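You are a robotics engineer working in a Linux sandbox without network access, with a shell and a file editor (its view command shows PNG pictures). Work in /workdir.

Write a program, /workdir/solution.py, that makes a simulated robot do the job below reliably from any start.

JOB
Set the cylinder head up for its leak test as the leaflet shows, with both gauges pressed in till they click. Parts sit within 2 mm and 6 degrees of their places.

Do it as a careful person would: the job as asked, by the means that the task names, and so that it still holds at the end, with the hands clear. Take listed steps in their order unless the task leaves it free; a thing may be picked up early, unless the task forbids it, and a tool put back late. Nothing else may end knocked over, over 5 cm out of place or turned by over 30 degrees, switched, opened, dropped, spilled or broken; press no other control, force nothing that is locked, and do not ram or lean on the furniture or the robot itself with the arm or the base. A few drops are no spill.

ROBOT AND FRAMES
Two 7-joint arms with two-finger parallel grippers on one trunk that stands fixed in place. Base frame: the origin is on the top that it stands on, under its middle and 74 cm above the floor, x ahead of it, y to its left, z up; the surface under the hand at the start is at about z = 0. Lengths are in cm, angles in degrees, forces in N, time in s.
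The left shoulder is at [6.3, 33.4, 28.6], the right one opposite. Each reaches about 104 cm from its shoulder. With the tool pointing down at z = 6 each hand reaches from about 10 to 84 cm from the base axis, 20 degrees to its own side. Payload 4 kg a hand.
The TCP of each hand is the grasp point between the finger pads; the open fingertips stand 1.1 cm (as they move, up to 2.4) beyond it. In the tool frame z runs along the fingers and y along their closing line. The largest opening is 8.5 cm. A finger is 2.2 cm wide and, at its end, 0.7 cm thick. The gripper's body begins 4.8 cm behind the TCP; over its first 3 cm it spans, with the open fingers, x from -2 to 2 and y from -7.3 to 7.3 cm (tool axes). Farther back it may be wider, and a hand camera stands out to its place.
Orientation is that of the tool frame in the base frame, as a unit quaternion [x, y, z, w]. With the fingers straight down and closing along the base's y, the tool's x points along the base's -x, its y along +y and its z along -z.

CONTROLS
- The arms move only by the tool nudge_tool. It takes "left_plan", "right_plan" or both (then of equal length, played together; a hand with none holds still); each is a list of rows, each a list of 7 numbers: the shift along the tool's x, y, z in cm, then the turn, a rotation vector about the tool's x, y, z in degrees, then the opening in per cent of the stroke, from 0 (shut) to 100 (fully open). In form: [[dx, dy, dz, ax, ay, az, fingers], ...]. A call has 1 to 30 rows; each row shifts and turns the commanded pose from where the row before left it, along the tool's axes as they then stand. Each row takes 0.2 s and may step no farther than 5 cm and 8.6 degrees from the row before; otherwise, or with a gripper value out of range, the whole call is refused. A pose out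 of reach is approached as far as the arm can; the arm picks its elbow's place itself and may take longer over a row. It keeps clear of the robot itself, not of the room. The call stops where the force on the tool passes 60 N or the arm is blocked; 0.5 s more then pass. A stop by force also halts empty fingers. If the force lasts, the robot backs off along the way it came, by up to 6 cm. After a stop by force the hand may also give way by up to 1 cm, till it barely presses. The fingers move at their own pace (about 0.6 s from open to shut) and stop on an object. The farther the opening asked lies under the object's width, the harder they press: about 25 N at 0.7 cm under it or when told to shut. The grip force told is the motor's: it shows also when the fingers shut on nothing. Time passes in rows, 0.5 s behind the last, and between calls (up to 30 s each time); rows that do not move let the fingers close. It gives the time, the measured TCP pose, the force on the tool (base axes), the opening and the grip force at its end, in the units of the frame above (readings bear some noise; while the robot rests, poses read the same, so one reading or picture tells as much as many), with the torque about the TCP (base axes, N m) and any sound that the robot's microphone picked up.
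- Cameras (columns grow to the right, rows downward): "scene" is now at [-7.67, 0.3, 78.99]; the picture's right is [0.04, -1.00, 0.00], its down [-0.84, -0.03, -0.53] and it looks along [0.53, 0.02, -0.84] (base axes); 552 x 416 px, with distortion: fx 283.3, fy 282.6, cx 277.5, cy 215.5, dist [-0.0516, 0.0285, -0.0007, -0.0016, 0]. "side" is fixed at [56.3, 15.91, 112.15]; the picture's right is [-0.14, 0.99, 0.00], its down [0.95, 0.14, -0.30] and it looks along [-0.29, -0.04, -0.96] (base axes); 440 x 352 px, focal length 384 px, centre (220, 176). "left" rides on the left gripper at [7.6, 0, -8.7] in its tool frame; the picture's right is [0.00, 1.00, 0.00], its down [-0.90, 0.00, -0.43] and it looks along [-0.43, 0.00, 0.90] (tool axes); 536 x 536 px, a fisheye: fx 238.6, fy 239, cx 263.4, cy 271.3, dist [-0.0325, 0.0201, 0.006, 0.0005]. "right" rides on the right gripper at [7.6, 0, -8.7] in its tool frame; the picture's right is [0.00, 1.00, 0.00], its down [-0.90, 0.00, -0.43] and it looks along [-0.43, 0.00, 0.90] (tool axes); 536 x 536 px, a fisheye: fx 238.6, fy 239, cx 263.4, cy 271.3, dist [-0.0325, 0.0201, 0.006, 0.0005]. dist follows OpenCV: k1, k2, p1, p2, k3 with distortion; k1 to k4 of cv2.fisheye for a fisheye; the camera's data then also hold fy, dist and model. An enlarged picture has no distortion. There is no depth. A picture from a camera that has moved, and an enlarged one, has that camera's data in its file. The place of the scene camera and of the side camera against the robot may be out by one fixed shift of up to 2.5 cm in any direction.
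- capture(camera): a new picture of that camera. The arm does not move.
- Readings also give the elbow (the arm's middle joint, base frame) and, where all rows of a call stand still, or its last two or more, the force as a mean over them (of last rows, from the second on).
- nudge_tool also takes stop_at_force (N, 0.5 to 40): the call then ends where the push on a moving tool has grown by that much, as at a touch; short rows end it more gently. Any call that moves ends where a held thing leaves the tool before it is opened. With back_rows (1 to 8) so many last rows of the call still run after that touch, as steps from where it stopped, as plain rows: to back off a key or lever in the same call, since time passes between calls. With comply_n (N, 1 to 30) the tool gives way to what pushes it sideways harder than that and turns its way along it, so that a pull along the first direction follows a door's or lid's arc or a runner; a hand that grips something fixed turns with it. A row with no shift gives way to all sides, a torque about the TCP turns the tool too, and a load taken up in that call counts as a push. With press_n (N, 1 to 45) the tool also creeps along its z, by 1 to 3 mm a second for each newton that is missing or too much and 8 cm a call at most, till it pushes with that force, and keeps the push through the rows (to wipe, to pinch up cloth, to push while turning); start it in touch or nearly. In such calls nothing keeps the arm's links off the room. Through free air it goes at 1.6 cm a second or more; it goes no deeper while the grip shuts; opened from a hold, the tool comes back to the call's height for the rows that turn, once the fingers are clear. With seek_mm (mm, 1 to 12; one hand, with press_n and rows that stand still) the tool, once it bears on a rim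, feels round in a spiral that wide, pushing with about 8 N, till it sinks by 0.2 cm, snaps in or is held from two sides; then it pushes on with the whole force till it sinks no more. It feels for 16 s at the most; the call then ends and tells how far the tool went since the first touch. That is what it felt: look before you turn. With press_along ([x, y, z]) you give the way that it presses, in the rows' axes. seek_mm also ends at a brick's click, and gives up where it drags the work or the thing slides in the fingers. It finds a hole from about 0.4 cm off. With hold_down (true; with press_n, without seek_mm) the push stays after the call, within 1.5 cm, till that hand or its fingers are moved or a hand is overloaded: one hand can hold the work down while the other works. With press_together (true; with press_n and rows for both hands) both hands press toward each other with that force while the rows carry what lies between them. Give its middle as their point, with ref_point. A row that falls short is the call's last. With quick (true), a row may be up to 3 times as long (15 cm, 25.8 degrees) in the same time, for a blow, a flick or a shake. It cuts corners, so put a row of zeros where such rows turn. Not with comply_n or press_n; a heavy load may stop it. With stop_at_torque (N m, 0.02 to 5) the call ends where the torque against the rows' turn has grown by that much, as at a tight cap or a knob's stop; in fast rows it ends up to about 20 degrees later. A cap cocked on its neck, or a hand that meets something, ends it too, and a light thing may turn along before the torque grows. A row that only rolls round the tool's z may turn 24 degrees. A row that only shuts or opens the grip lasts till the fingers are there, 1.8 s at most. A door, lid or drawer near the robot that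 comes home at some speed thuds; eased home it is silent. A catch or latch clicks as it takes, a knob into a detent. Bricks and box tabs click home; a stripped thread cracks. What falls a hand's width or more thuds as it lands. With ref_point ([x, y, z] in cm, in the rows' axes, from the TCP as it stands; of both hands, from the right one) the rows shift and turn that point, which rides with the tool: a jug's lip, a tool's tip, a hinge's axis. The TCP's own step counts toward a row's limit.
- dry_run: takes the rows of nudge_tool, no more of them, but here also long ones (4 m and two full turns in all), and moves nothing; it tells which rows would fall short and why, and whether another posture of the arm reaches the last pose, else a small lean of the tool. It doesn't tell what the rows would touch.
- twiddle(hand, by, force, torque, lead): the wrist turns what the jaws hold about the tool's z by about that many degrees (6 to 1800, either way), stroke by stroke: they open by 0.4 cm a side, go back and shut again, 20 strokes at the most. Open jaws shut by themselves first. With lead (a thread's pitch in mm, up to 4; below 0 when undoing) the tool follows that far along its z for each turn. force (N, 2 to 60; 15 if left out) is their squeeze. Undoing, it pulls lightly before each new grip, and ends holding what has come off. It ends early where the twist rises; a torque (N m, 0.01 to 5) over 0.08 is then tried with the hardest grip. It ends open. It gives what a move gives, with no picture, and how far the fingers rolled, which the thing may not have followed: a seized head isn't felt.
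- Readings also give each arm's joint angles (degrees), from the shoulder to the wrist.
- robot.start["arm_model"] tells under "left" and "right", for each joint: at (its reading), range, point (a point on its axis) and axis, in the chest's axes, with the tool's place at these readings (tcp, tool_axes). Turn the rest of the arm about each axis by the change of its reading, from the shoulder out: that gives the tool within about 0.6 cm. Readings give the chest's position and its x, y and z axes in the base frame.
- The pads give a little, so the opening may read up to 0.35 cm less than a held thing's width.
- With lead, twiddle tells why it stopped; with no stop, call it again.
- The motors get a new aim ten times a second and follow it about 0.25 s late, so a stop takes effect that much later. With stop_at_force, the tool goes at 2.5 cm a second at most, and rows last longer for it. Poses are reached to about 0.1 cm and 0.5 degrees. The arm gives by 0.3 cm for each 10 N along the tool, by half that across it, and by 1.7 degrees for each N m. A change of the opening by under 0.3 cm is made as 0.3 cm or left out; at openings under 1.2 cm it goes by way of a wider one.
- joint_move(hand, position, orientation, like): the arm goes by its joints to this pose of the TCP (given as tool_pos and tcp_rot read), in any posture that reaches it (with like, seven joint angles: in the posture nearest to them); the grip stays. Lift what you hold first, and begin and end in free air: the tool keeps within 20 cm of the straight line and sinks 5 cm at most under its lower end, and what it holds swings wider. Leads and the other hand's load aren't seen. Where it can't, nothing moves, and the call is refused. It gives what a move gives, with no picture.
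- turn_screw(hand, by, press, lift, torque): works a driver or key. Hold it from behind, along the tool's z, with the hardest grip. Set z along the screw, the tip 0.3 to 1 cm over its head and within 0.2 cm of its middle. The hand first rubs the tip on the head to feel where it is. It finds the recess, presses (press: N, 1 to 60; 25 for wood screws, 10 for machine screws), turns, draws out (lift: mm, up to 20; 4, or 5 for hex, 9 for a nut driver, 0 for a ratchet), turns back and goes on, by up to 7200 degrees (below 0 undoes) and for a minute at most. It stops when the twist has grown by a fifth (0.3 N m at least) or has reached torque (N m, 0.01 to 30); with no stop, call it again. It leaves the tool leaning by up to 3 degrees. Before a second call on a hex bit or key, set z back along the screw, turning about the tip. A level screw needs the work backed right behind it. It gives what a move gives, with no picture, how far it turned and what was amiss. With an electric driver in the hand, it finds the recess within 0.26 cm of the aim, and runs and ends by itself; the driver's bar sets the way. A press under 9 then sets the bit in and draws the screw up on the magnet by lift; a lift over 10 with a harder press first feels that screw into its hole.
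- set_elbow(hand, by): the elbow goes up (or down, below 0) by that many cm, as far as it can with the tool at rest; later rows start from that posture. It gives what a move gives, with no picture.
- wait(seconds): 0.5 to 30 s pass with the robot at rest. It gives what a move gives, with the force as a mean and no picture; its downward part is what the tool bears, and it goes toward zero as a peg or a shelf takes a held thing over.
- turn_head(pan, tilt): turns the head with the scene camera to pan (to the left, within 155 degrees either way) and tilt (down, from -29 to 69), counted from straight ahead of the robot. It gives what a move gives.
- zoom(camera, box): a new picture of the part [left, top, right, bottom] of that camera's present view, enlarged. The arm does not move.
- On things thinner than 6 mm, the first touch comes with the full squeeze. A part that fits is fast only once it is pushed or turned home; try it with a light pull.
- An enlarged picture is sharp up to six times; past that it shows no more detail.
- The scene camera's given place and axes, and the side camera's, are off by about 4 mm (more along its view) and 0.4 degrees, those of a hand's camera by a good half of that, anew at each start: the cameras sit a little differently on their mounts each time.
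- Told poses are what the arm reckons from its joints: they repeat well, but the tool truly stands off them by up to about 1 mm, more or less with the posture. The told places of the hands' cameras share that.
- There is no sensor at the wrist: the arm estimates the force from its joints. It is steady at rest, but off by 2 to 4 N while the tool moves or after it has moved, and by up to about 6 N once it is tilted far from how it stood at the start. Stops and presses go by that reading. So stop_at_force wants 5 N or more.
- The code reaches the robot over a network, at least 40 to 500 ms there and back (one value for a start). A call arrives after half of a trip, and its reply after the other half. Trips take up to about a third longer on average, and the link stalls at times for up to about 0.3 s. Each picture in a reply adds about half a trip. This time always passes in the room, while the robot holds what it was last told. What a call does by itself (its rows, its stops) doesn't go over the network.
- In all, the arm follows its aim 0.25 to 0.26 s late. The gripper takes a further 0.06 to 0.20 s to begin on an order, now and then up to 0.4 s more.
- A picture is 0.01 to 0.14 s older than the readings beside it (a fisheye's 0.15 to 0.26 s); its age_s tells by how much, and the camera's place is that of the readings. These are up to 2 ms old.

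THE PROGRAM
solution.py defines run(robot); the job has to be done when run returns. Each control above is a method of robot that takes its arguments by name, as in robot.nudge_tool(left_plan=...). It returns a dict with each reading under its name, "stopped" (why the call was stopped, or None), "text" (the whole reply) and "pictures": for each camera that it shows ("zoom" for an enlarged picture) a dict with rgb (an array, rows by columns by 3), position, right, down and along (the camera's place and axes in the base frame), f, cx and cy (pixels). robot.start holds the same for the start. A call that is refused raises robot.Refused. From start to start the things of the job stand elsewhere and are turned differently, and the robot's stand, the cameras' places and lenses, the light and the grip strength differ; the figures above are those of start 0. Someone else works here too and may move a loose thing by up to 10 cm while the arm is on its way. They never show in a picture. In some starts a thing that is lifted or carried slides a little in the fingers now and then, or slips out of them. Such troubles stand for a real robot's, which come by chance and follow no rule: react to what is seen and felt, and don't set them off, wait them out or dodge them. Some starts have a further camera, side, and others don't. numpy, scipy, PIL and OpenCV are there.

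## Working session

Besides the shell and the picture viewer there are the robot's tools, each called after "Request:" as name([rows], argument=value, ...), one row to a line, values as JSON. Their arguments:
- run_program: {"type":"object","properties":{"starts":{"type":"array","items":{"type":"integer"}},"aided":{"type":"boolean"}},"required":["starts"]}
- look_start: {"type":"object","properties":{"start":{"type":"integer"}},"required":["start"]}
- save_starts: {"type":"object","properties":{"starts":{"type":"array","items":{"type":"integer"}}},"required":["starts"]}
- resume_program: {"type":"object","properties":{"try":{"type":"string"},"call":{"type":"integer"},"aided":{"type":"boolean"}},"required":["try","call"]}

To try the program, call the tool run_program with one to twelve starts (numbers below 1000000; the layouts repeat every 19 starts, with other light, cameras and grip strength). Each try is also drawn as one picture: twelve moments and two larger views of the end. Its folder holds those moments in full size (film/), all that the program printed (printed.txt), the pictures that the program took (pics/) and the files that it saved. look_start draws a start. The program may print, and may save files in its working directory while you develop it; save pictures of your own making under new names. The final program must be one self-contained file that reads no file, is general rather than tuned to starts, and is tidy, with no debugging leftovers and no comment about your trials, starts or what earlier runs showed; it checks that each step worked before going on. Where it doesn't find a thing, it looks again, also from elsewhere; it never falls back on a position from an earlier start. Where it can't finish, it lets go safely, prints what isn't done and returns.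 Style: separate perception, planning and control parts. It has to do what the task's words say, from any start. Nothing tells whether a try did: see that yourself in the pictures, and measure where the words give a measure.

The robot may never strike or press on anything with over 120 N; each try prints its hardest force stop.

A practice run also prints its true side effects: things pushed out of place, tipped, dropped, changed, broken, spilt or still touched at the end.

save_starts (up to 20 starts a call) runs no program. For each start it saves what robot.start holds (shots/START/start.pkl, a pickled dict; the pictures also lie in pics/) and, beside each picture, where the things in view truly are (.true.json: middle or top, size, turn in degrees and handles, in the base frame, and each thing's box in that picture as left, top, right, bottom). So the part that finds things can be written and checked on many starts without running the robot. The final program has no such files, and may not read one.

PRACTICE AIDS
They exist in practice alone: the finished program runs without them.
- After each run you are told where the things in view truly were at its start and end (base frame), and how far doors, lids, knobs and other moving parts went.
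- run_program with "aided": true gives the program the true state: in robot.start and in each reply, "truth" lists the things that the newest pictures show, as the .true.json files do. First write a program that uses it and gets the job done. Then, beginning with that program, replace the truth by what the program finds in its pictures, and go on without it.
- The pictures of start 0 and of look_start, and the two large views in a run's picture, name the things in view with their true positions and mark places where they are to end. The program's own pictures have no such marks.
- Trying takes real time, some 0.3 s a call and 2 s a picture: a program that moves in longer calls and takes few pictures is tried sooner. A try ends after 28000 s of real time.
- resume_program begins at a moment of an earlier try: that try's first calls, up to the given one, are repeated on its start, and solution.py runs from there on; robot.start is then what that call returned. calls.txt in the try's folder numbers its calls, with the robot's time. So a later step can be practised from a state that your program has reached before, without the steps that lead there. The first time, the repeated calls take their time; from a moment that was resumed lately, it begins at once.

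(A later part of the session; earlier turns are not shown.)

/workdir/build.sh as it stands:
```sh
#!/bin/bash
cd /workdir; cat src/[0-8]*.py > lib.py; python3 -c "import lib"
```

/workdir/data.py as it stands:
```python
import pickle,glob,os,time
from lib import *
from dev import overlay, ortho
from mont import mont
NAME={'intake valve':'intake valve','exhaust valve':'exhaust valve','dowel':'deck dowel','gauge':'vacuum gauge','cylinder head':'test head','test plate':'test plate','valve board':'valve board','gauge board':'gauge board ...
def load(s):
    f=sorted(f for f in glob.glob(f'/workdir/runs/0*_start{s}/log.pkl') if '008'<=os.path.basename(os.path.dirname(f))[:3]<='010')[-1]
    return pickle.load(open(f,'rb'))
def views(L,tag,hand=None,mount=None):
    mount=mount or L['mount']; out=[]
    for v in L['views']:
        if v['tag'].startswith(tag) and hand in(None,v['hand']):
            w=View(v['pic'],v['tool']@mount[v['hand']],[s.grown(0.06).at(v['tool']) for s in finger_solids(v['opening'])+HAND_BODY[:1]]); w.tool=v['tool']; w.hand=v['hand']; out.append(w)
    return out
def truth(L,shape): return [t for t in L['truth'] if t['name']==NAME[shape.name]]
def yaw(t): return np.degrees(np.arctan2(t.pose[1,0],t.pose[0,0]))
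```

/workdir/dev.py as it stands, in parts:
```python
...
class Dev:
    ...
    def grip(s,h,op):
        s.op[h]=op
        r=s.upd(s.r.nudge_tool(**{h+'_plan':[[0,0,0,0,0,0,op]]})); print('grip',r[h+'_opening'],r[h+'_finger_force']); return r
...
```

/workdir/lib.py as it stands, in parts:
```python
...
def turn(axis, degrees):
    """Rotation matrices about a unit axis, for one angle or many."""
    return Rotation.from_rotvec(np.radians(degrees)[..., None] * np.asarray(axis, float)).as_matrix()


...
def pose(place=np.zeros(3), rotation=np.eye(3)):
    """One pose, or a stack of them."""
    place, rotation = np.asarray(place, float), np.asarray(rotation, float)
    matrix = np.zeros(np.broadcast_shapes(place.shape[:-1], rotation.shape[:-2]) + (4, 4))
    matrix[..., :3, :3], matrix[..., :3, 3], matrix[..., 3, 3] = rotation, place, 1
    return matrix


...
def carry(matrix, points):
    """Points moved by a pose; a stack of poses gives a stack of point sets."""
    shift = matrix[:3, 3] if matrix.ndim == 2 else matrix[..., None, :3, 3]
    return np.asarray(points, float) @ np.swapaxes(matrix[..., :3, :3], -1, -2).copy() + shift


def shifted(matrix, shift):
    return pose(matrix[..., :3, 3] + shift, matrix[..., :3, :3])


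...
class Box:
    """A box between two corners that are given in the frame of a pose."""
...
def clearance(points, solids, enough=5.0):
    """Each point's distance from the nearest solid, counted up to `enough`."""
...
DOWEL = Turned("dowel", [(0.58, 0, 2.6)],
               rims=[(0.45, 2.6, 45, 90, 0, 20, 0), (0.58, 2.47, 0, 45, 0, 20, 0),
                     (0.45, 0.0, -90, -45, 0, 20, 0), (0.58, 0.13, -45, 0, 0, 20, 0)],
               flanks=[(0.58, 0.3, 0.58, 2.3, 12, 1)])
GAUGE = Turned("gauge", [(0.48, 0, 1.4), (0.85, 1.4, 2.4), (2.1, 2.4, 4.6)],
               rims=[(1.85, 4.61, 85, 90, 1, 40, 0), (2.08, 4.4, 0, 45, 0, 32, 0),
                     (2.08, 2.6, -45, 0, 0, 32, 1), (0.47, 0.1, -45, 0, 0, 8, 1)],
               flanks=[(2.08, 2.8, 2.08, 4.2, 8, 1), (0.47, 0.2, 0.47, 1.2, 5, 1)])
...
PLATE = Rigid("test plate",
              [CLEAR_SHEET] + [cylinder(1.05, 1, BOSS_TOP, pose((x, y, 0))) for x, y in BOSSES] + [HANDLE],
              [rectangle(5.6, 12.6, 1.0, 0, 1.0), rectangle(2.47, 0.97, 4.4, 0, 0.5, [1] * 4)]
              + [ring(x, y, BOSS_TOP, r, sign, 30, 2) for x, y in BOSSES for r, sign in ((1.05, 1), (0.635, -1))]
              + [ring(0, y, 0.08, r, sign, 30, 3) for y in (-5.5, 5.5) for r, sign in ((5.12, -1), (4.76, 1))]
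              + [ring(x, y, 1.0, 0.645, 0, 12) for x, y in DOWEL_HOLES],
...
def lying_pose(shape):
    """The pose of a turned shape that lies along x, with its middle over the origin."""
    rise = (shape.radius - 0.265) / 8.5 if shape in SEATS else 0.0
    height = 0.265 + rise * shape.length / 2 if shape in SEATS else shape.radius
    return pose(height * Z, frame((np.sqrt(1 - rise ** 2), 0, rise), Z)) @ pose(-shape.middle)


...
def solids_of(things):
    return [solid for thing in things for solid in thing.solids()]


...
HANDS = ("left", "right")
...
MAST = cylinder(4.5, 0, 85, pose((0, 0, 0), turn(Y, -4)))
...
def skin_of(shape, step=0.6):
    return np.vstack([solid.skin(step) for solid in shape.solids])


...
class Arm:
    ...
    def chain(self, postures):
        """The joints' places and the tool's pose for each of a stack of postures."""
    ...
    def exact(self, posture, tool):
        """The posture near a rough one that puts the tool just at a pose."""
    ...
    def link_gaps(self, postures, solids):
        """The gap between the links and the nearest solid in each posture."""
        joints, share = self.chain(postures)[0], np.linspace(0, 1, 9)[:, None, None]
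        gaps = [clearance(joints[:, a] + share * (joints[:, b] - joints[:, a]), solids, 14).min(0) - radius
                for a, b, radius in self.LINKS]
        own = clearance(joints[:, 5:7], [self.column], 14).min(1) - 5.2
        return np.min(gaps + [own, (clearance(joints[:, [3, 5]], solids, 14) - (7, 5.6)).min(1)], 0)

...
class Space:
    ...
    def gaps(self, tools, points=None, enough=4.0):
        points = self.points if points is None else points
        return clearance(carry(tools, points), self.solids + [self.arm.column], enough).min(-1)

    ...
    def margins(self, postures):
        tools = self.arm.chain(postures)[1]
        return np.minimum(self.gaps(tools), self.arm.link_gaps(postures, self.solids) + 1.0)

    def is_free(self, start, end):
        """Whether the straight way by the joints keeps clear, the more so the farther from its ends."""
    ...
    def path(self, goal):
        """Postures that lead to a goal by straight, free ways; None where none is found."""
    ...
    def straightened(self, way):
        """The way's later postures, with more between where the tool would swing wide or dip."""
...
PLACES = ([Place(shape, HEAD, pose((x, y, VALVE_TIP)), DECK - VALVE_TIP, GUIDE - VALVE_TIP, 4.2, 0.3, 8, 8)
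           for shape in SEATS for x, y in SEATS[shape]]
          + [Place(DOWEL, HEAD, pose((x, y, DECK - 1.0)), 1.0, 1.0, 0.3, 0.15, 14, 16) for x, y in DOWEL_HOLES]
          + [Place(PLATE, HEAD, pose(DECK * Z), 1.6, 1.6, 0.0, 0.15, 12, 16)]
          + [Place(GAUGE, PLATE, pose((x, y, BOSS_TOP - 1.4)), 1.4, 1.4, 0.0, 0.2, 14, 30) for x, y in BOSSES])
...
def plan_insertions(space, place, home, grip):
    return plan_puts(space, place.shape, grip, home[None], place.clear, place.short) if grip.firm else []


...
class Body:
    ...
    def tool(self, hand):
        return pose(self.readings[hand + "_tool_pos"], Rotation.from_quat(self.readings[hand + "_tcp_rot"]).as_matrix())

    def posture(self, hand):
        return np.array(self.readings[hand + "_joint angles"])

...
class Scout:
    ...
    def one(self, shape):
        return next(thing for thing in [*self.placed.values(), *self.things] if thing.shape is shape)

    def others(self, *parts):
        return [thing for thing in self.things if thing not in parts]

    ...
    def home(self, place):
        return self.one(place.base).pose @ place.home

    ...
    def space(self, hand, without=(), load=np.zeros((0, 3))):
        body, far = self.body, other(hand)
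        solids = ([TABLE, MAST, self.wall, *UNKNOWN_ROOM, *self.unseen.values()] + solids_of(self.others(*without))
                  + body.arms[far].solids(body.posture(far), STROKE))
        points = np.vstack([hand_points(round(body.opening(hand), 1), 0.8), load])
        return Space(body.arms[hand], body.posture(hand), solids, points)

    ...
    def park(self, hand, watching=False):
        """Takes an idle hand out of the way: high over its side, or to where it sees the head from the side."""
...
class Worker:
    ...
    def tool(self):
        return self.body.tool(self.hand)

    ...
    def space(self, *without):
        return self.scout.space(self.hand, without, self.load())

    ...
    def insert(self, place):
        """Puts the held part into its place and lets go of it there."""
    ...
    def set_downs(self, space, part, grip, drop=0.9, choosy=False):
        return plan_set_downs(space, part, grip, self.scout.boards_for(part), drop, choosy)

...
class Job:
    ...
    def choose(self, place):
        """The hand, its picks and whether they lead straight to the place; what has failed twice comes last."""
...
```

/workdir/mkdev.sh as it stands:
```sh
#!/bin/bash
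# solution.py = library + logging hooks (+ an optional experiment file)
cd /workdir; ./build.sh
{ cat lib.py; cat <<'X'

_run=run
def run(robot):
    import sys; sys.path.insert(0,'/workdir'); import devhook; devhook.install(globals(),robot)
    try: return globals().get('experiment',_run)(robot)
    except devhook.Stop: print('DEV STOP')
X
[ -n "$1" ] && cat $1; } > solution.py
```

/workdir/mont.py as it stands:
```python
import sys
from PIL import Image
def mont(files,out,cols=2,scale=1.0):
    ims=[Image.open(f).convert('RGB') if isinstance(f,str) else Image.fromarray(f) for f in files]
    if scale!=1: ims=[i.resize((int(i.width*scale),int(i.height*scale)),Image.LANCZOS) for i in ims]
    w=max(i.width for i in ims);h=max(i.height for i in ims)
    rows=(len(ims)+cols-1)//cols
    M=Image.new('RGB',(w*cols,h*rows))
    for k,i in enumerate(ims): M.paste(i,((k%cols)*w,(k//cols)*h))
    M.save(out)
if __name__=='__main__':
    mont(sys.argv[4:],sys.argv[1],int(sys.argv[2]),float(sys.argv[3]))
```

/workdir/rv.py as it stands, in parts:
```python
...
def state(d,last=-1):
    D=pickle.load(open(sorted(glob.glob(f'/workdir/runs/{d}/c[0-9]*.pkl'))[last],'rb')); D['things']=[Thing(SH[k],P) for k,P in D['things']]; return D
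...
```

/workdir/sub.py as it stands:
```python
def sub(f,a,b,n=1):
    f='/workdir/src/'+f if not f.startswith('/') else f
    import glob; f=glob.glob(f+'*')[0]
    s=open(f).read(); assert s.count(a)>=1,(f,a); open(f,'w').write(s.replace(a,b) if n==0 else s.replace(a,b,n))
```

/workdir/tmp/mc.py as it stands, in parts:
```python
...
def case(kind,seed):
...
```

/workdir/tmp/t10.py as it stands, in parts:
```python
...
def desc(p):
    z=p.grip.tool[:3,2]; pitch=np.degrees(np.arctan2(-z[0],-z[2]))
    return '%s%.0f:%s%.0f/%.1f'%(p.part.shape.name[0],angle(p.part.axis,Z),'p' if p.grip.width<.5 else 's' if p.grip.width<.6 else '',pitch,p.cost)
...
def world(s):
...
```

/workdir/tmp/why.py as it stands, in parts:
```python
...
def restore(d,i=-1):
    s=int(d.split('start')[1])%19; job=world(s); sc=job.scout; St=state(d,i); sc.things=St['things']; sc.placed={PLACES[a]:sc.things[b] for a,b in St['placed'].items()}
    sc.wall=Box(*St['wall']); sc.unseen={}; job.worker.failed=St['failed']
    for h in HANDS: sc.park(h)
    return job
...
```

```bash
cd /workdir && cat > tmp/exp_short.py <<'E'
SAME=1; LIMIT=900
E
./mkdev.sh tmp/exp_short.py; sed -n 1,135p src/80_scout.py
```

```text
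# =============================================================================
# Control: looking over the bench
# =============================================================================

KINDS = [{INTAKE: 4, EXHAUST: 4}, {PLATE: 1}, {GAUGE: 2}, {DOWEL: 2}]       # shapes that look alike, and how many
BOARDS = {"left": VALVE_BOARD, "right": GAUGE_BOARD}
OUTWARD = {"left": np.array([1, 1, 1]), "right": np.array([1, -1, 1])}     # mirrors what is given for the left
SURVEY_WAYS = [(0, 0, -1), (0.4, 0.1, -1), (0, 0.45, -1), (-0.4, 0, -1), (0, -0.45, -1)]
TOUCH = 8                       # the force at which a move stops that should touch nothing


def hand_for(shape):
    return "left" if shape in SEATS else "right"


class Scout:
    """Looks at the bench with the hands' cameras and keeps what is known of it."""

    def __init__(self, body):
        self.body, self.things, self.placed = body, [], {}
        self.wall = Box((60, -200, -50), (150, 200, 200))
        self.unseen = {"all": Box((20, -60, 0), (75, 70, 28))}       # kept clear till it has been looked at
        self.calibrated, self.parked = set(), {}
        self.lost, self.unsearched = {}, []             # where parts slipped out, and what is left of a search

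    def one(self, shape):
        return next(thing for thing in [*self.placed.values(), *self.things] if thing.shape is shape)

    def others(self, *parts):
        return [thing for thing in self.things if thing not in parts]

    def loose(self, *shapes):
        shapes = shapes or [shape for kind in KINDS for shape in kind]
        return [thing for thing in self.things if thing.shape in shapes and thing not in self.placed.values()]

    def missing(self, kind):
        return {shape: count - sum(thing.shape is shape for thing in self.things) for shape, count in kind.items()}

    def home(self, place):
        return self.one(place.base).pose @ place.home

    def boards_for(self, part):
        """Both boards, first the one on the side where a part belongs."""
        side = hand_for(part.shape)
        return [self.one(BOARDS[hand]) for hand in (side, other(side))]

    def space(self, hand, without=(), load=np.zeros((0, 3))):
        body, far = self.body, other(hand)
        solids = ([TABLE, MAST, self.wall, *UNKNOWN_ROOM, *self.unseen.values()] + solids_of(self.others(*without))
                  + body.arms[far].solids(body.posture(far), STROKE))
        points = np.vstack([hand_points(round(body.opening(hand), 1), 0.8), load])
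        return Space(body.arms[hand], body.posture(hand), solids, points)

    def aim(self, hand, target, way, distance, roll=None):
        """Points a hand's camera at a target; tells whether it could."""
        self.parked.pop(hand, None)
        poses = look_poses(self.space(hand), self.body.mount[hand], np.array(target), unit(way), distance, roll)
        arrived = any(self.body.swing(hand, self.space(hand), tool, posture) for tool, posture in poses[:4])
        if arrived:
            self.body.rest(hand)
        return arrived

    def park(self, hand, watching=False):
        """Takes an idle hand out of the way: high over its side, or to where it sees the head from the side."""
        if self.parked.get(hand) is watching:
            return
        if watching and self.body.opening(hand) < 8:
            self.body.set_opening(hand, STROKE)
        if watching and self.aim(hand, self.one(HEAD).middle + 3 * Z, OUTWARD[hand] * (-0.3, -0.8, -0.5), 36):
            self.parked[hand] = True
        elif self.aim(hand, OUTWARD[hand] * (35, 52, 0), -Z, 52, 0):
            self.parked[hand] = False

    def look(self, hand, target, ways, distance, radius, tiles=1, rolls=None):
        """Views of a place along each of these ways that the hand can manage."""
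        return [self.body.view(hand, circle(np.asarray(target, float), radius), tiles)
                for way, roll in zip(ways, rolls or [None] * len(ways)) if self.aim(hand, target, way, distance, roll)]

    def find_fixtures(self):
        """Finds the head, the boards and the leaflet from high above."""
        body, views = self.body, []
        for hand in HANDS:
            body.slide(hand, (shifted(body.tool(hand), max(0.1, 38 - body.tool(hand)[2, 3]) * Z), 2), force=15)
        regions = {HEAD: ((12, -20), (50, 30)), VALVE_BOARD: ((10, 10), (50, 60)), GAUGE_BOARD: ((10, -55), (50, 0)),
                   LEAFLET: ((40, -20), (78, 40))}
        rounds = ([("right", (33, -28, 0)), ("left", (33, 30, 0)), ("left", (35, 5, 0))],
                  [("right", (28, -15, 0)), ("left", (28, 42, 0)), ("left", (42, 15, 0))])
        for targets in rounds:
            for hand, target in targets:
                if abs(target[1]) < 20:
                    self.park(other(hand))
                views += self.look(hand, target, [-Z], 48, 36, 2, [0])
            found = []
            for shape, (low, high) in regions.items():
                found.append(find_fixture(views, shape, low, high, found[:1]))
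            if min(thing.score for thing in found) > 0.5:
                break
        if found[0].score < 0.4:
            raise Trouble("the cylinder head was not found")
        self.things = found
        x, y, _ = found[0].middle
        self.wall = Box((x + 39, -200, -50), (150, 200, 200))
        self.unseen = {"left": Box((8, y + 14, 0), (60, y + 55, 9.5)), "right": Box((8, y - 55, 0), (60, y - 14, 7))}

    def calibrate(self, hand):
        """Finds how a hand's camera sits on its mount, and with it the head's exact pose."""
        self.park(other(hand))
        head = self.one(HEAD)
        views = self.look(hand, head.middle, [-Z, (0.35, 0, -1), -Z, (-0.2, 0, -1)], 23, 14, 1, [-60, 0, 60, 0])
        if len(views) < 3:
            raise Trouble(f"the {hand} camera cannot get a look at the head")
        fix, seen = calibrate(views, head)
        if seen.score < 0.5:
            raise Trouble("the head does not show clearly", head.middle)
        self.body.mount[hand] = self.body.mount[hand] @ fix
        head.pose = seen.pose
        self.body.metal[hand] = deck_colour(views, head)
        self.calibrated.add(hand)

    def follow(self, views, board):
        """Finds a board anew, in case it has been moved."""
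        seen = find_fixture(views, board.shape, board.middle - 11, board.middle + 11, [self.one(HEAD)])
        if seen.score > 0.5:
            board.pose = seen.pose

    def survey(self, hand, middle, reach):
        """Looks at a place from five sides, and finds anew what stands there."""
        self.make_room(hand, middle)
        views = self.look(hand, middle, SURVEY_WAYS, 14 + 0.9 * reach, reach, 2 if reach > 14 else 1)
        if len(views) < 3:
            return False
        for board in map(self.one, HOLES):
            if norm((board.middle - middle)[:2]) < max(reach - 12, 4):
                self.follow(views, board)
        for part in self.loose():
```

Request:
run_program(starts=[140508], aided=true)

```text
start 140508: the program ran to its end; ended at 537 s after 260 calls; force stops 0; side effects: lt valve1 is still touched; picture: runs/034_start140508/film.png
truly, at the start (base frame, cm): intake valve middle [21.6, 44.7, 4.4], turned 168.0 degrees; intake valve middle [16.8, 25.9, 0.9], turned -4.0 degrees; intake valve middle [21.0, 31.4, 4.8], turned -90.0 degrees; intake valve middle [27.0, 26.2, 4.8], turned -90.0 degrees; exhaust valve middle [27.0, 41.8, 4.8], turned -90.0 degrees; exhaust valve middle [21.0, 36.6, 4.8], turned -90.0 degrees; exhaust valve middle [27.0, 31.4, 4.8], turned -90.0 degrees; exhaust valve middle [21.0, 26.2, 4.8], turned -90.0 degrees; deck dowel middle [19.7, -18.6, 1.7], turned -97.0 degrees; deck dowel middle [19.1, -23.1, 1.7], turned -97.0 degrees; test plate middle [29.8, -37.2, 3.7], turned 71.0 degrees; vacuum gauge middle [18.3, -29.5, 2.7], turned -97.0 degrees; vacuum gauge middle [17.4, -37.0, 2.7], turned -97.0 degrees; leak test leaflet middle [50.6, 9.6, 13.3], turned -85.0 degrees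; test head middle [22.5, 5.0, 5.3], turned -90.0 degrees; valve board middle [24.0, 34.0, 1.7], turned -90.0 degrees
truly, at the end (base frame, cm): intake valve middle [24.5, 8.4, 6.0], turned 125.0 degrees; intake valve middle [16.8, 25.9, 7.9], turned -4.0 degrees; intake valve middle [24.6, -2.6, 6.0], turned -151.0 degrees; intake valve middle [24.6, 1.6, 6.0], turned -109.0 degrees; exhaust valve middle [27.0, 41.8, 4.8], turned -90.0 degrees; exhaust valve middle [21.0, 36.6, 4.8], turned -90.0 degrees; exhaust valve middle [27.0, 31.4, 4.8], turned -90.0 degrees; exhaust valve middle [21.0, 26.2, 4.8], turned -90.0 degrees; deck dowel middle [19.7, -18.6, 1.7], turned -97.0 degrees; deck dowel middle [19.1, -23.1, 1.7], turned -97.0 degrees; test plate middle [29.8, -37.2, 3.7], turned 71.0 degrees; vacuum gauge middle [18.3, -29.5, 2.7], turned -97.0 degrees; vacuum gauge middle [17.4, -37.0, 2.7], turned -97.0 degrees; valve board middle [24.0, 34.0, 1.7], turned -90.0 degrees; test head middle [22.5, 5.0, 5.3], turned -90.0 degrees; leak test leaflet middle [50.6, 9.6, 13.3], turned -85.0 degrees
Setback: the right arm finds no free way
DEV STOP
```

```bash
cd /workdir && cp lib.py solution.py && tail -42 runs/034_start140508/trace.txt | cut -c1-260; cat rv.py | head -70; ls runs/034_start140508/c*.pkl
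```

```text
 390.6     joint l [19.59 20.22 29.93] F [-0.  0.  0.] op 3.16 dq 2   
 392.6     joint l [24.87  8.09 23.53] F [-1.  1.  2.] op 3.16 dq 1   
 395.2   in_hand v 36l 37r 0.74 tip [25.26  8.71 13.67] d [0.71 0.31 0.07] turn 4.6 lean 5.0 | reg 0.76 [-0.03  0.07  0.01] 0.65 [ 0.04 -0.03  0.02] t1.7
 400.2     nudge l [24.94  8.25 21.22] F [-1. -0.  2.] op 3.16 rows 4   
 402.8   in_hand v 38l 39r 0.76 tip [24.59  8.31 11.34] d [-0.03  0.05  0.  ] turn 0.3 lean 0.3 | reg 0.67 [-0.    0.07  0.01] 0.64 [ 0.03 -0.03  0.02] t0.0
 410.8     nudge l [24.92  8.25 13.08] F [-0.  1.  2.] op 3.16 rows 29   
 413.4   in_hand v 40l 0.56 tip [23.95  8.72  2.67] d [-0.74  0.4  -0.42] turn 1.5 lean 1.8 | reg t1.7
 416.8     nudge l [24.93  8.25 13.07] F [-1.  1.  2.] op 4.2 rows 1   
 419.7     nudge l [24.89  8.27 18.11] F [-1. -0.  0.] op 4.2 rows 6   
 419.7 CONFIRM intake valve | call 201 real 228
 422.8     joint l [22.92 15.12 22.1 ] F [-1. -0.  0.] op 4.2 dq 10   
 426.8   in_place v 41l 42r intake valve 0.77 [-0.    0.    0.05] lean 0.1 | reg 0.95 [-0.01  0.07  0.01] 0.63 [ 0.04 -0.03  0.01]
 426.8 FILL intake valve | call 207 real 231
 426.8   picks intake valve [16.9  25.79  0.64] 81 0  t1.0
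 426.8   picks intake valve [16.9  25.79  0.64] 81 0  t3.8
 426.8 SURVEY right [ 25.13 -29.21   0.  ] 24 | call 207 real 236
 434.6     nudge l [22.94 15.11 22.09] F [-1. -0.  0.] op 8.51 rows 1   
 439.6     joint l [24.3  26.22 31.64] F [-2. -2. -0.] op 8.51 dq 0   
 444.6     joint r [ 28.85 -22.73  27.28] F [ 1.  1. -1.] op 8.51 dq 1   
 450.4     joint r [ 19.53 -23.62  27.21] F [-0.  2. -2.] op 8.51 dq 0   
 459.2     joint r [ 25.18 -33.61  27.96] F [-1.  1. -2.] op 8.51 dq 3   
 465.4     joint r [ 31.78 -22.72  26.76] F [ 1. -0.  2.] op 8.51 dq 2   
 473.2     joint r [ 17.61 -18.02  24.87] F [ 0.  1. -1.] op 8.51 dq 1   
 475.9   fixture gauge board 0.71 [ 25.39 -29.38   1.41] t2
 475.9   found v 43r 44r 45r 46r 47r [1] ['t 0.89/1.00 [ 29.8 -37.2   2.4] 0'] t6
 475.9   found v [2] ['g 0.95/1.00 [ 18.3 -29.5   2.7] 1', 'g 0.94/1.00 [ 17.4 -37.    2.7] 1'] t1
 475.9   found v [2] ['d 0.78/1.00 [ 19.2 -22.9   1.7] 0', 'd 0.77/1.00 [ 19.7 -18.5   1.7] 0'] t3
 498.7     joint l [42.84 52.01 42.8 ] F [-1. -1. -0.] op 8.51 dq 2   
 501.4   picks intake valve [16.9  25.79  0.64] 81 4 w3.2 pitch 75 op 4.8 cost 7.7 z[ 0.25  0.1  -0.96] lift [0. 0. 7.] t2.9
 501.4 TAKE right  | call 246 real 276
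 505.6     nudge r [ 17.63 -18.02  24.87] F [ 0.  1. -1.] op 4.84 rows 1   
 512.3     joint r [40.16 21.47 41.18] F [-0. -0. -2.] op 4.84 dq 2   
 518.5     joint r [14.7  20.83  8.75] F [1. 2. 0.] op 4.84 dq 1   
 519.5     nudge r [14.71 20.83  8.75] F [1. 2. 0.] op 4.84 rows 1   
 520.8   spot v 48r intake valve 0.91 [16.85 26.04  0.65] d [-0.05  0.25  0.  ] 0.4
 525.9     nudge r [16.27 21.59  3.16] F [ 0.  0. -0.] op 4.84 rows 15   
 527.3     nudge r [16.23 21.6   3.16] F [ 0.  0. -0.] op 3.16 rows 1   
 530.9     nudge r [16.25 21.59 10.13] F [ 2.  2. -1.] op 3.16 rows 7   
 536.1   in_hand v 49r 0.79 tip [16.97 30.37  7.04] d [0.   0.02 0.02] turn 0.1 lean 81.2 | reg t0.0
 536.1 INSERT intake valve | call 260 real 285
 536.1 !! TROUBLE the right arm finds no free way
 536.1 DEV STOP
from data import *
SH={s.name:s for s in(HEAD,LEAFLET,VALVE_BOARD,GAUGE_BOARD,INTAKE,EXHAUST,DOWEL,GAUGE,PLATE)}
np.set_printoptions(precision=2,suppress=True,linewidth=200)
def sol(L): return [{'Box':Box,'Cylinder':Cylinder}[t](a,b,w) for t,a,b,w in L]
def getview(d,n,camera=None,robot=None):
    D=pickle.load(open(f'/workdir/runs/{d}/v{n:03d}.pkl','rb')); v=View(D['pic'],D['camera'] if camera is None else camera,sol(D['robot'] if robot is None else robot),D.get('metal',200.)); v.tool=D['tool']; v.opening=D['opening']; v.hand=D['hand']; return v
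def rec(d,kind,n):
    R=pickle.load(open(f'/workdir/runs/{d}/{kind}{n:03d}.pkl','rb'))
    R['views']=[getview(d,*(x if isinstance(x,tuple) else (x,))) for x in R['views']]
    if 'shape' in R: R['shape']=SH[R['shape']]
    if 'things' in R: R['things']=[Thing(SH[k],P) for k,P in R['things']]
    if 'screens' in R: R['screens']=sol(R['screens'])
    return R
def state(d,last=-1):
    D=pickle.load(open(sorted(glob.glob(f'/workdir/runs/{d}/c[0-9]*.pkl'))[last],'rb')); D['things']=[Thing(SH[k],P) for k,P in D['things']]; return D
def rect(v,P,x,y,z,half,k=60):
    g=np.arange(-half,half,1/k)+.5/k; U,V=np.meshgrid(g,g); im=sample(v.rgb,v.project(carry(P,np.stack([x+U,y-V,z+0*U],-1).reshape(-1,3))).reshape(len(g),len(g),2)).astype(np.uint8).copy()
    def px(a,b): return (int(round(((a-x)+half)*k*16)),int(round((half-(b-y))*k*16)))
    return im,px
def show(v,things,size=470):
    im=v.picture['rgb'].copy(); s=size/max(im.shape); im=cv2.resize(im,None,fx=s,fy=s)
    for t in things:
        _,px,_,_,_,vis=trace(v,t.shape,t.pose[None],list(v.robot))
        for u in px[vis]: cv2.circle(im,tuple(np.round(((u+.5)*s-.5)*16).astype(int)),14,(0,255,0) if isinstance(t.shape,Turned) else (255,0,255),-1,cv2.LINE_AA,4)
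    return im
runs/034_start140508/c0000.pkl
runs/034_start140508/c0138.pkl
runs/034_start140508/c0174.pkl
runs/034_start140508/c0207.pkl
```

```bash
cd /workdir && cat tmp/why.py | head -50; cat tmp/t10.py | head -60; cat data.py | head -30; sed -n 135,160p src/80_scout.py; tail -12 runs/034_start140508/calls.txt
```

```text
# why is there no pick?  why.py run-dir shape [checkpoint index]
import sys; sys.path.insert(0,'/workdir'); sys.path.insert(0,'/workdir/tmp')
from t10 import *
from rv import state
np.set_printoptions(precision=2,suppress=True,linewidth=200)
def restore(d,i=-1):
    s=int(d.split('start')[1])%19; job=world(s); sc=job.scout; St=state(d,i); sc.things=St['things']; sc.placed={PLACES[a]:sc.things[b] for a,b in St['placed'].items()}
    sc.wall=Box(*St['wall']); sc.unseen={}; job.worker.failed=St['failed']
    for h in HANDS: sc.park(h)
    return job
if __name__=='__main__':
  job=restore(sys.argv[1],int(sys.argv[3]) if len(sys.argv)>3 else -1); sc=job.scout; shape=SH[sys.argv[2]]
  print([(t.shape.name[0],t.middle.round(1).tolist(),round(angle(t.axis,Z))) for t in sc.loose()])
  for part in sc.loose(shape):
   for hand in (hand_for(shape),other(hand_for(shape))):
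    sc.make_room(hand,part.middle); sp=sc.space(hand,[part])
    print(hand,part.middle,part.axis,'burdens',[t.shape.name for t in burdens(part,sc.loose(),sc.things)])
    H=holds(sp,part,grips_of(shape),[]); print(len(H))
    place=[p for p in PLACES if p.shape is shape and p not in sc.placed][0]
    over=solids_of(t for t in sc.things if t is not part and t.shape not in HOLES)
    for cost,g,tool,op in H[:4]:
        z=g.tool[:3,2]
        print('%.2f'%cost,'w',g.width,'pitch %.0f'%np.degrees(np.arctan2(-z[0],-z[2])),tool[:3,2].round(2),op,'post',len(sp.best_postures([tool])[1]),'in',way_in(sp,tool,op) is not None,'out',way_out(sp,part,tool,g.width,over),'puts',len(plan_insertions(sp,place,sc.home(place),g)),len(job.worker.set_downs(sp,part,g)))
import sys; sys.path.insert(0,'/workdir')
from data import *
SH={s.name:s for s in(HEAD,LEAFLET,VALVE_BOARD,GAUGE_BOARD,INTAKE,EXHAUST,DOWEL,GAUGE,PLATE)}
def desc(p):
    z=p.grip.tool[:3,2]; pitch=np.degrees(np.arctan2(-z[0],-z[2]))
    return '%s%.0f:%s%.0f/%.1f'%(p.part.shape.name[0],angle(p.part.axis,Z),'p' if p.grip.width<.5 else 's' if p.grip.width<.6 else '',pitch,p.cost)
class Fake:
    Refused=KeyError
    def __init__(s,start): s.start=start
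def world(s):
    W=pickle.load(open(f'tmp/world{s}.pkl','rb')); st=pickle.load(open(f'shots/{s}/start.pkl','rb')) if os.path.exists(f'shots/{s}/start.pkl') else W['start']
    job=Job(Fake(st)); sc=job.scout; sc.things=[Thing(SH[n],P) for n,P in W['things']]; sc.unseen={}
    for t in sc.loose(): t.pose=settled(t,sc.things)
    sc.wall=Box((sc.things[0].pose[0,3]+39,-200,-50),(150,200,200))
    def swing(hand,space,tool,posture):
        if space.path(job.body.arms[hand].exact(posture,tool)) is None: return False
        R=job.body.readings; R[hand+'_joint angles']=posture; R[hand+'_tool_pos']=tool[:3,3]; R[hand+'_tcp_rot']=Rotation.from_matrix(tool[:3,:3]).as_quat(); return True
    job.body.swing=swing; job.body.rest=lambda h:0; job.body.set_opening=lambda h,w:job.body.readings.update({h+'_opening':w})
    return job
if __name__=='__main__':
  for s in map(int,sys.argv[1:]):
    job=world(s); sc=job.scout; out=[]; t0=time.time()
    for h in HANDS: sc.park(h)
    for place in PLACES:
        for k in range(5):
            if not sc.loose(place.shape): out.append('MISSING'); break
            try: hand,picks,direct=job.choose(place)
            except Trouble: out.append('FAIL%s'%sc.loose(place.shape)[0].middle.round(1)); break
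            p=picks[0]; out.append(('' if hand==hand_for(place.shape) else 'OTHER')+('' if direct else 'aside ')+desc(p)+('' if sc.parked.get(other(hand)) else '(blind)'))
            if direct: p.part.pose=sc.home(place); sc.placed[place]=p.part; sc.park(hand); break
            p.part.pose=job.worker.set_downs(sc.space(hand,[p.part]),p.part,p.grip)[0].home
    print(s,*out,'t%.0f'%(time.time()-t0),flush=True)
import pickle,glob,os,time
from lib import *
from dev import overlay, ortho
from mont import mont
NAME={'intake valve':'intake valve','exhaust valve':'exhaust valve','dowel':'deck dowel','gauge':'vacuum gauge','cylinder head':'test head','test plate':'test plate','valve board':'valve board','gauge board':'gauge board','leaflet':'leak test leaflet'}
def load(s):
    f=sorted(f for f in glob.glob(f'/workdir/runs/0*_start{s}/log.pkl') if '008'<=os.path.basename(os.path.dirname(f))[:3]<='010')[-1]
    return pickle.load(open(f,'rb'))
def views(L,tag,hand=None,mount=None):
    mount=mount or L['mount']; out=[]
    for v in L['views']:
        if v['tag'].startswith(tag) and hand in(None,v['hand']):
            w=View(v['pic'],v['tool']@mount[v['hand']],[s.grown(0.06).at(v['tool']) for s in finger_solids(v['opening'])+HAND_BODY[:1]]); w.tool=v['tool']; w.hand=v['hand']; out.append(w)
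    return out
def truth(L,shape): return [t for t in L['truth'] if t['name']==NAME[shape.name]]
def yaw(t): return np.degrees(np.arctan2(t.pose[1,0],t.pose[0,0]))
        for part in self.loose():
            if norm((part.middle - middle)[:2]) < reach - 2:
                seen = refit(views, (part.shape,), part.pose, self.others(part))
                part.pose = settled(seen, self.things)
                if seen.score < SURE - 0.1:
                    self.things.remove(part)
        for kind in KINDS:
            side = hand_for(list(kind)[0])
            due = side not in self.unseen or ((middle - self.one(HEAD).middle) * OUTWARD[side])[1] > 10
            if due and sum(self.missing(kind).values()) > 0:
                self.things += find_parts(views, self.missing(kind), middle, reach, self.things)
        self.sort_valves()
        return True

    def sort_valves(self):
        """Where there are too many valves of one kind and too few of the other, takes the least sure for that."""
        for shape, twin in TWIN.items():
            while self.missing(KINDS[0])[shape] < 0 < self.missing(KINDS[0])[twin]:
                part = min(self.loose(shape), key=lambda part: part.margin)
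                part.shape, part.margin = twin, -part.margin

    def make_room(self, hand, target):
        """Parks the other hand as near to the head as the work at a target allows."""
        own_side = ((target - self.one(HEAD).middle) * OUTWARD[hand])[1] > -13
        self.park(other(hand), bool(own_side))

249 518.5 s joint_move
250 519.5 s nudge_tool
251 520.8 s wait
252 521.2 s zoom
253 525.9 s nudge_tool
254 527.3 s nudge_tool
255 530.9 s nudge_tool
256 532.2 s wait
257 533.5 s wait
258 534.9 s wait
259 536.1 s wait
260 536.4 s zoom
```

```bash
cd /workdir && export OMP_NUM_THREADS=1 && cat > tmp/stuck.py <<'E'
import sys; sys.path.insert(0,'/workdir'); sys.path.insert(0,'/workdir/tmp')
from why import *
def setup(d='034_start140508'):
    job=restore(d); sc=job.scout; W=world(3).scout
    sc.things+= [t for t in W.things if t.shape in (PLATE,GAUGE,DOWEL)]
    return job
if __name__=='__main__':
    job=setup(); sc=job.scout; w=job.worker; b=job.body
    print({h:b.arms[h].shoulder for h in HANDS})
    print(state('034_start140508')['arm_model']['left']['point'][:2],state('034_start140508')['arm_model']['right']['point'][:2])
    place=PLACES[3]
    hand,picks,direct=job.choose(place); p=picks[0]; print(hand,direct,[desc(p) for p in picks],p.tool[:3,3],p.tool[:3,2],p.posture)
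    w.hand,w.part,w.grip=hand,p.part,p.grip; sc.things.remove(p.part)
    up=shifted(p.tool,p.lift); q=b.arms[hand].exact(p.posture,up); R=b.readings
    R[hand+'_joint angles']=q; R[hand+'_tool_pos']=up[:3,3]; R[hand+'_tcp_rot']=Rotation.from_matrix(up[:3,:3]).as_quat(); R[hand+'_opening']=3.16
    sp=w.space(); print('q',q,'gaps',sp.gaps(up),'links',sp.arm.link_gaps(q[None],sp.solids))
    for dz in (0,3,6,10,15,20):
        t=shifted(up,dz*Z); qq=sp.arm.exact(q,t); print(dz,sp.gaps(t),sp.arm.link_gaps(qq[None],sp.solids),qq)
    for put in plan_insertions(sp,place,sc.home(place),w.grip):
        t=time.time(); way=sp.path(sp.arm.exact(put.posture,put.hover)); print(put.posture,sp.margins(put.posture[None]),None if way is None else len(way),'%.1f'%(time.time()-t))
E
python tmp/stuck.py
```

```text
{'left': array([ 6.  , 33.  , 28.59]), 'right': array([  5.98, -33.  ,  28.59])}
[[6.0, 33.0, -12.83], [6.5, 32.81, 0.0]] [[6.0, -33.0, -12.83], [6.39, -33.37, 0.0]]
right True ['i81:75/8.3', 'i81:75/8.8', 'i81:75/8.9', 'i81:75/9.3'] [16.26 21.41  3.03] [ 0.25  0.1  -0.96] [ 64.69  47.82 -41.45  92.26  55.91  57.78 140.92]
q [ 63.45  48.59 -41.75  89.1   55.3   59.17 144.39] gaps 2.5254542735712784 links [3.1]
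0 2.5254542735712784 [3.1] [ 63.45  48.59 -41.75  89.1   55.3   59.17 144.39]
3 2.8537930929922046 [3.2] [ 62.66  46.29 -43.45  87.42  52.89  62.35 147.09]
6 2.3523890324226047 [3.35] [ 62.02  44.15 -44.96  85.35  50.63  65.67 149.73]
10 1.7742456484501696 [3.21] [ 61.43  41.57 -46.68  81.98  47.92  70.33 153.18]
15 1.227591073339533 [2.96] [ 61.21  38.86 -48.31  76.75  45.14  76.56 157.32]
20 0.9147243271297327 [2.72] [ 61.7   36.83 -49.4   70.29  43.2   83.32 161.28]
[  5.39  53.25 -38.57 101.52 -50.04  62.73 135.7 ] [3.67] None 10.0
[-14.47  66.82 -70.16 117.74 -36.88  25.73 122.6 ] [4.] None 9.2
[ -1.92  46.46 -43.49 133.04  77.66 -43.75  -2.06] [3.65] None 9.3
```

```bash
cd /workdir && cat tmp/mc.py; nproc; mkdir -p tmp/src_ctx8 && cp src/* tmp/src_ctx8/
```

```text
# Monte Carlo: can a dropped part be taken?
import sys; sys.path.insert(0,'/workdir'); sys.path.insert(0,'/workdir/tmp')
from t10 import *
np.set_printoptions(precision=1,suppress=True)
def case(kind,seed):
    rnd=np.random.default_rng(seed); s=int(rnd.integers(19))
    job=world(s); sc=job.scout; head=sc.things[0]
    shape={'d':DOWEL,'g':GAUGE,'G':GAUGE,'v':[INTAKE,EXHAUST][seed%2]}[kind]
    places=[p for p in PLACES if p.shape is shape]; place=places[-1]
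    for p in PLACES[:PLACES.index(place)+1]:
        L=sc.loose(p.shape); part=L[rnd.integers(len(L))] if L else Thing(p.shape,shifted(head.pose,[0,20,0]))
        if not L: sc.things.append(part)
        if p is not place: part.pose=sc.home(p); sc.placed[p]=part
    a,b=part.middle.copy(),sc.home(place)[:3,3]; S=solids_of(sc.others(part))+[x.column for x in job.body.arms.values()]+[MAST]
    while 1:
        c=(a+rnd.random()*(b-a)+rnd.normal(size=3)*5)*(1,1,0)
        base=pose(4.6*Z,turn(X,180)) if kind=='G' else lying_pose(shape)
        z=0
        for t in sc.things[:3]:
            if t.shape is not LEAFLET and t.solids()[0].distance(c+.5*Z)<-.3: z=t.shape.middle[2]
        if z>5 and shape is GAUGE: z+=1
        P=pose(c+z*Z,turn(Z,rnd.uniform(0,360)))@base
        if clearance(carry(P,skin_of(shape,.3))+.03*Z,S).min()>-.01: break
    part.pose=P
    return job,place,part,s
if __name__=='__main__':
  for seed in range(int(sys.argv[2]),int(sys.argv[3])):
    job,place,part,s=case(sys.argv[1],seed); sc=job.scout; out=[]; t0=time.time(); m=part.middle-sc.things[0].pose[:3,3]
    for h in HANDS: sc.park(h)
    for k in range(4):
        try: hand,picks,direct=job.choose(place)
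        except Trouble: out.append('FAIL%s'%part.middle); break
        p=picks[0]; out.append(('' if hand==hand_for(place.shape) else 'OTHER')+('' if direct else 'aside ')+desc(p))
        if direct: break
        t1=time.time(); P=job.worker.set_downs(sc.space(hand,[p.part]),p.part,p.grip,0.9,True); out.append('(%s %.0fs)'%('handy' if P else 'NOT',time.time()-t1)); p.part.pose=(P or job.worker.set_downs(sc.space(hand,[p.part]),p.part,p.grip))[0].home; p.part.pose=settled(p.part,sc.things) if abs(p.part.axis[2])<.9 else pose(p.part.middle*(1,1,0))
    print(seed,'L%d'%s,m,*out,'t%.0f'%(time.time()-t0),flush=True)
2
```

```bash
cd /workdir && export OMP_NUM_THREADS=1 && cat > tmp/mcpath.py <<'E'
# collects hard path problems
import sys; sys.path.insert(0,'/workdir'); sys.path.insert(0,'/workdir/tmp')
from mc import *
def tight(kind,seed):
    job,place,part,s=case(kind,seed); sc=job.scout; rnd=np.random.default_rng(seed+10**6); shape=part.shape
    S=solids_of(sc.others(part))+[x.column for x in job.body.arms.values()]+[MAST]; side=1 if kind=='v' else -1
    while 1:
        c=np.array([rnd.uniform(9,22),side*rnd.uniform(-5,45),0])
        P=pose(c,turn(Z,rnd.uniform(0,360)))@(pose(4.6*Z,turn(X,180)) if kind=='G' else lying_pose(shape))
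        if clearance(carry(P,skin_of(shape,.3))+.03*Z,S).min()>-.01: break
    part.pose=P; return job,place,part,s
if __name__=='__main__':
  for seed in range(int(sys.argv[1]),int(sys.argv[2])):
    kind='vvdgvdG'[seed%7]; job,place,part,s=tight(kind,seed); sc=job.scout; w=job.worker; b=job.body; t0=time.time()
    for h in HANDS: sc.park(h)
    try: hand,picks,direct=job.choose(place)
    except Trouble: print(seed,kind,'NO PICK',part.middle,flush=True); continue
    p=picks[0]; R=b.readings; R[hand+'_opening']=p.opening; w.hand=hand; arm=b.arms[hand]
    sp=w.space(); probs=[('in',sp,arm.exact(p.posture,p.standoff))]
    w.part,w.grip=p.part,p.grip; sc.things.remove(p.part); up=shifted(p.tool,p.lift); q=arm.exact(arm.exact(p.posture,p.tool),up)
    R[hand+'_joint angles']=q; R[hand+'_tool_pos']=up[:3,3]; R[hand+'_tcp_rot']=Rotation.from_matrix(up[:3,:3]).as_quat(); R[hand+'_opening']=p.grip.width
    sp=w.space(); puts=plan_insertions(sp,place,sc.home(place),p.grip) if direct else w.set_downs(sp,p.part,p.grip)
    if puts: probs.append(('out',sp,arm.exact(puts[0].posture,puts[0].hover)))
    out=[]
    for name,sp,goal in probs:
        if sp.is_free(sp.posture,goal): out.append(name+' free'); continue
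        t=time.time(); way=sp.path(goal); out.append('%s %s %.1fs'%(name,'FAIL' if way is None else len(way),time.time()-t))
        pickle.dump((sp,goal),open(f'tmp/paths/{seed}{name}.pkl','wb'))
    print(seed,kind,part.middle,hand,direct,*out,'t%.0f'%(time.time()-t0),flush=True)
E
mkdir -p tmp/paths; (timeout 560 python tmp/mcpath.py 0 200 > tmp/mp_a.txt 2>&1 &) ; timeout 560 python tmp/mcpath.py 200 400 > tmp/mp_b.txt 2>&1; cat tmp/mp_a.txt tmp/mp_b.txt | wc -l; grep -c "NO PICK" tmp/mp_[ab].txt; grep -h "FAIL\|Error" tmp/mp_[ab].txt; ls tmp/paths | wc -l
```

```text
77
tmp/mp_a.txt:5
tmp/mp_b.txt:2
19 d [11.5 -8.4  0.6] right False in FAIL 13.6s out 3 7.9s t39
110
```

```bash
cd /workdir && cat tmp/mp_a.txt tmp/mp_b.txt | cut -c1-110 | awk '{ if ($0 ~ /NO PICK/ || $0 ~ /FAIL/ || $0 ~ / [2-9]\.[0-9]s/ || $0 ~ / 1[0-9]\.[0-9]s/) print }'
```

```text
5 d NO PICK [9.5 0.1 0.6]
6 G [  9.7 -19.5   2.3] right False in 3 1.2s out 3 3.6s t13
9 d [ 15.6 -23.2   0.6] left True in 2 0.2s out 3 2.6s t12
14 v [14.8 34.8  1. ] left False in 6 7.5s out 2 0.5s t18
15 v NO PICK [16.2 23.9  0.8]
19 d [11.5 -8.4  0.6] right False in FAIL 13.6s out 3 7.9s t39
23 d NO PICK [ 11.9 -30.4   0.6]
25 v [11.2 20.5  0.8] left False in 2 0.2s out 4 5.0s t14
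37 d NO PICK [ 20.4 -44.3   0.6]
40 d NO PICK [ 19.4 -42.6   0.6]
202 G NO PICK [ 9.1 -2.4  2.3]
203 v [12.8  2.6  0.8] left False in 3 0.8s out 3 4.1s t22
205 d [ 14.8 -12.1   0.6] right False in 3 7.4s out 3 1.2s t28
206 g [ 15.  -10.8   2.1] right False in 4 1.1s out 3 6.3s t16
212 d [17.3  4.3  0.6] right True in 4 1.3s out 5 2.8s t11
216 G [11.8 -9.6  2.3] right False in 3 0.6s out 4 3.1s t11
218 v [11.7  6.   1. ] left False in 3 3.3s out 4 2.3s t23
222 d NO PICK [ 13.6 -35.9   0.6]
231 v [12.9 14.2  0.8] right False in 2 2.9s out 2 0.3s t29
232 v [10.4 21.1  1. ] left False in 4 1.3s out 3 3.8s t24
235 v [11.   5.3  0.8] left False in 3 0.8s out 3 3.0s t21
```

```bash
cd /workdir && export OMP_NUM_THREADS=1 && python - <<'E'
from sub import sub
sub('50','''    def margins(self, postures):
        tools = self.arm.chain(postures)[1]
        return np.minimum(self.gaps(tools), self.arm.link_gaps(postures, self.solids) + 1.0)
''','''    def margins(self, postures, enough=4.0):
        tools = self.arm.chain(postures)[1]
        return np.minimum(self.gaps(tools, enough=enough), self.arm.link_gaps(postures, self.solids) + 1.0)
''')
sub('50','''        if self.is_free(self.posture, goal):
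            return self.straightened([self.posture, goal])
        random, trees = np.random.default_rng(0), [[[self.posture]], [[goal]]]
        for attempt in range(300):
            via = self.posture + random.uniform(-0.1, 1.1) * (goal - self.posture)
            via = np.clip(via + random.normal(size=7) * (12 + attempt / 5), self.arm.low + 10, self.arm.high - 10)
            if self.margins(via[None])[0] < 3:
                continue
''','''        way = self.join([self.posture], [goal], 100) or self.join(self.to_room(self.posture), self.to_room(goal), 300)
        return way and self.straightened(way)

    def around(self, posture, degrees, count):
        """Postures scattered about this one."""
        return np.clip(posture + degrees * RANDOM.normal(size=(count, 7)), self.arm.low + 10, self.arm.high - 10)

    def to_room(self, posture):
        """A way in short steps out of a narrow place."""
        way = [posture]
        for _ in range(8):
            steps = np.vstack([way[-1], self.around(way[-1], 4, 40), self.around(way[-1], 10, 80)])
            room = self.margins(steps, 8.0)
            better = [i for i in np.argsort(-room)[:6] if room[i] > room[0] + 0.1 and room[0] < 7]
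            way += next(([steps[i]] for i in better if self.is_free(way[-1], steps[i])), [])
        return way

    def join(self, first, last, attempts):
        """A way that begins as one way does and ends as the other begins, found by growing both at random."""
        start, goal, trees = first[-1], last[-1], [[first], [last]]
        if self.is_free(start, goal):
            return first + last[::-1]
        for attempt in range(attempts):
            via = self.around(start + RANDOM.uniform(-0.1, 1.1) * (goal - start), 12 + attempt / 5, 1)[0]
            if self.margins(via[None])[0] < 3:
                continue
''')
sub('50','''                return self.straightened(ways[0] + ways[1][-2::-1])
''','''                return ways[0] + ways[1][-2::-1]
''')
sub('50','''UNKNOWN_ROOM = [Box((-200, -200, -50), (-20, 200, 200)), Box((-200, -200, 88), (200, 200, 200))]
''','''UNKNOWN_ROOM = [Box((-200, -200, -50), (-20, 200, 200)), Box((-200, -200, 88), (200, 200, 200))]
RANDOM = np.random.default_rng(0)
''')
E
./build.sh; python tmp/stuck.py | tail -3
cat > tmp/pathtest.py <<'E'
import sys; sys.path.insert(0,'/workdir')
from data import *
T=[];fails=[];L=[]
for f in sorted(glob.glob('tmp/paths/*.pkl'))[int(sys.argv[1])::2]:
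    sp,goal=pickle.load(open(f,'rb')); t=time.time(); way=sp.path(goal); T.append(time.time()-t)
    if way is None: fails.append(f)
    else: L.append(len(way))
print(len(T),'fails',fails,'time mean %.1f max %.1f'%(np.mean(T),max(T)),'len',np.bincount(L))
E
python tmp/pathtest.py 0 & python tmp/pathtest.py 1; wait
```

```text
[  5.39  53.25 -38.57 101.52 -50.04  62.73 135.7 ] [3.67] 6 6.4
[-14.47  66.82 -70.16 117.74 -36.88  25.73 122.6 ] [4.] 3 3.2
[ -1.92  46.46 -43.49 133.04  77.66 -43.75  -2.06] [3.65] 5 5.0
55 fails [] time mean 1.0 max 5.7 len [ 0  0 21 23  8  2  1]
55 fails [] time mean 1.4 max 7.5 len [ 0  0 18 27  8  1  0  1]
```

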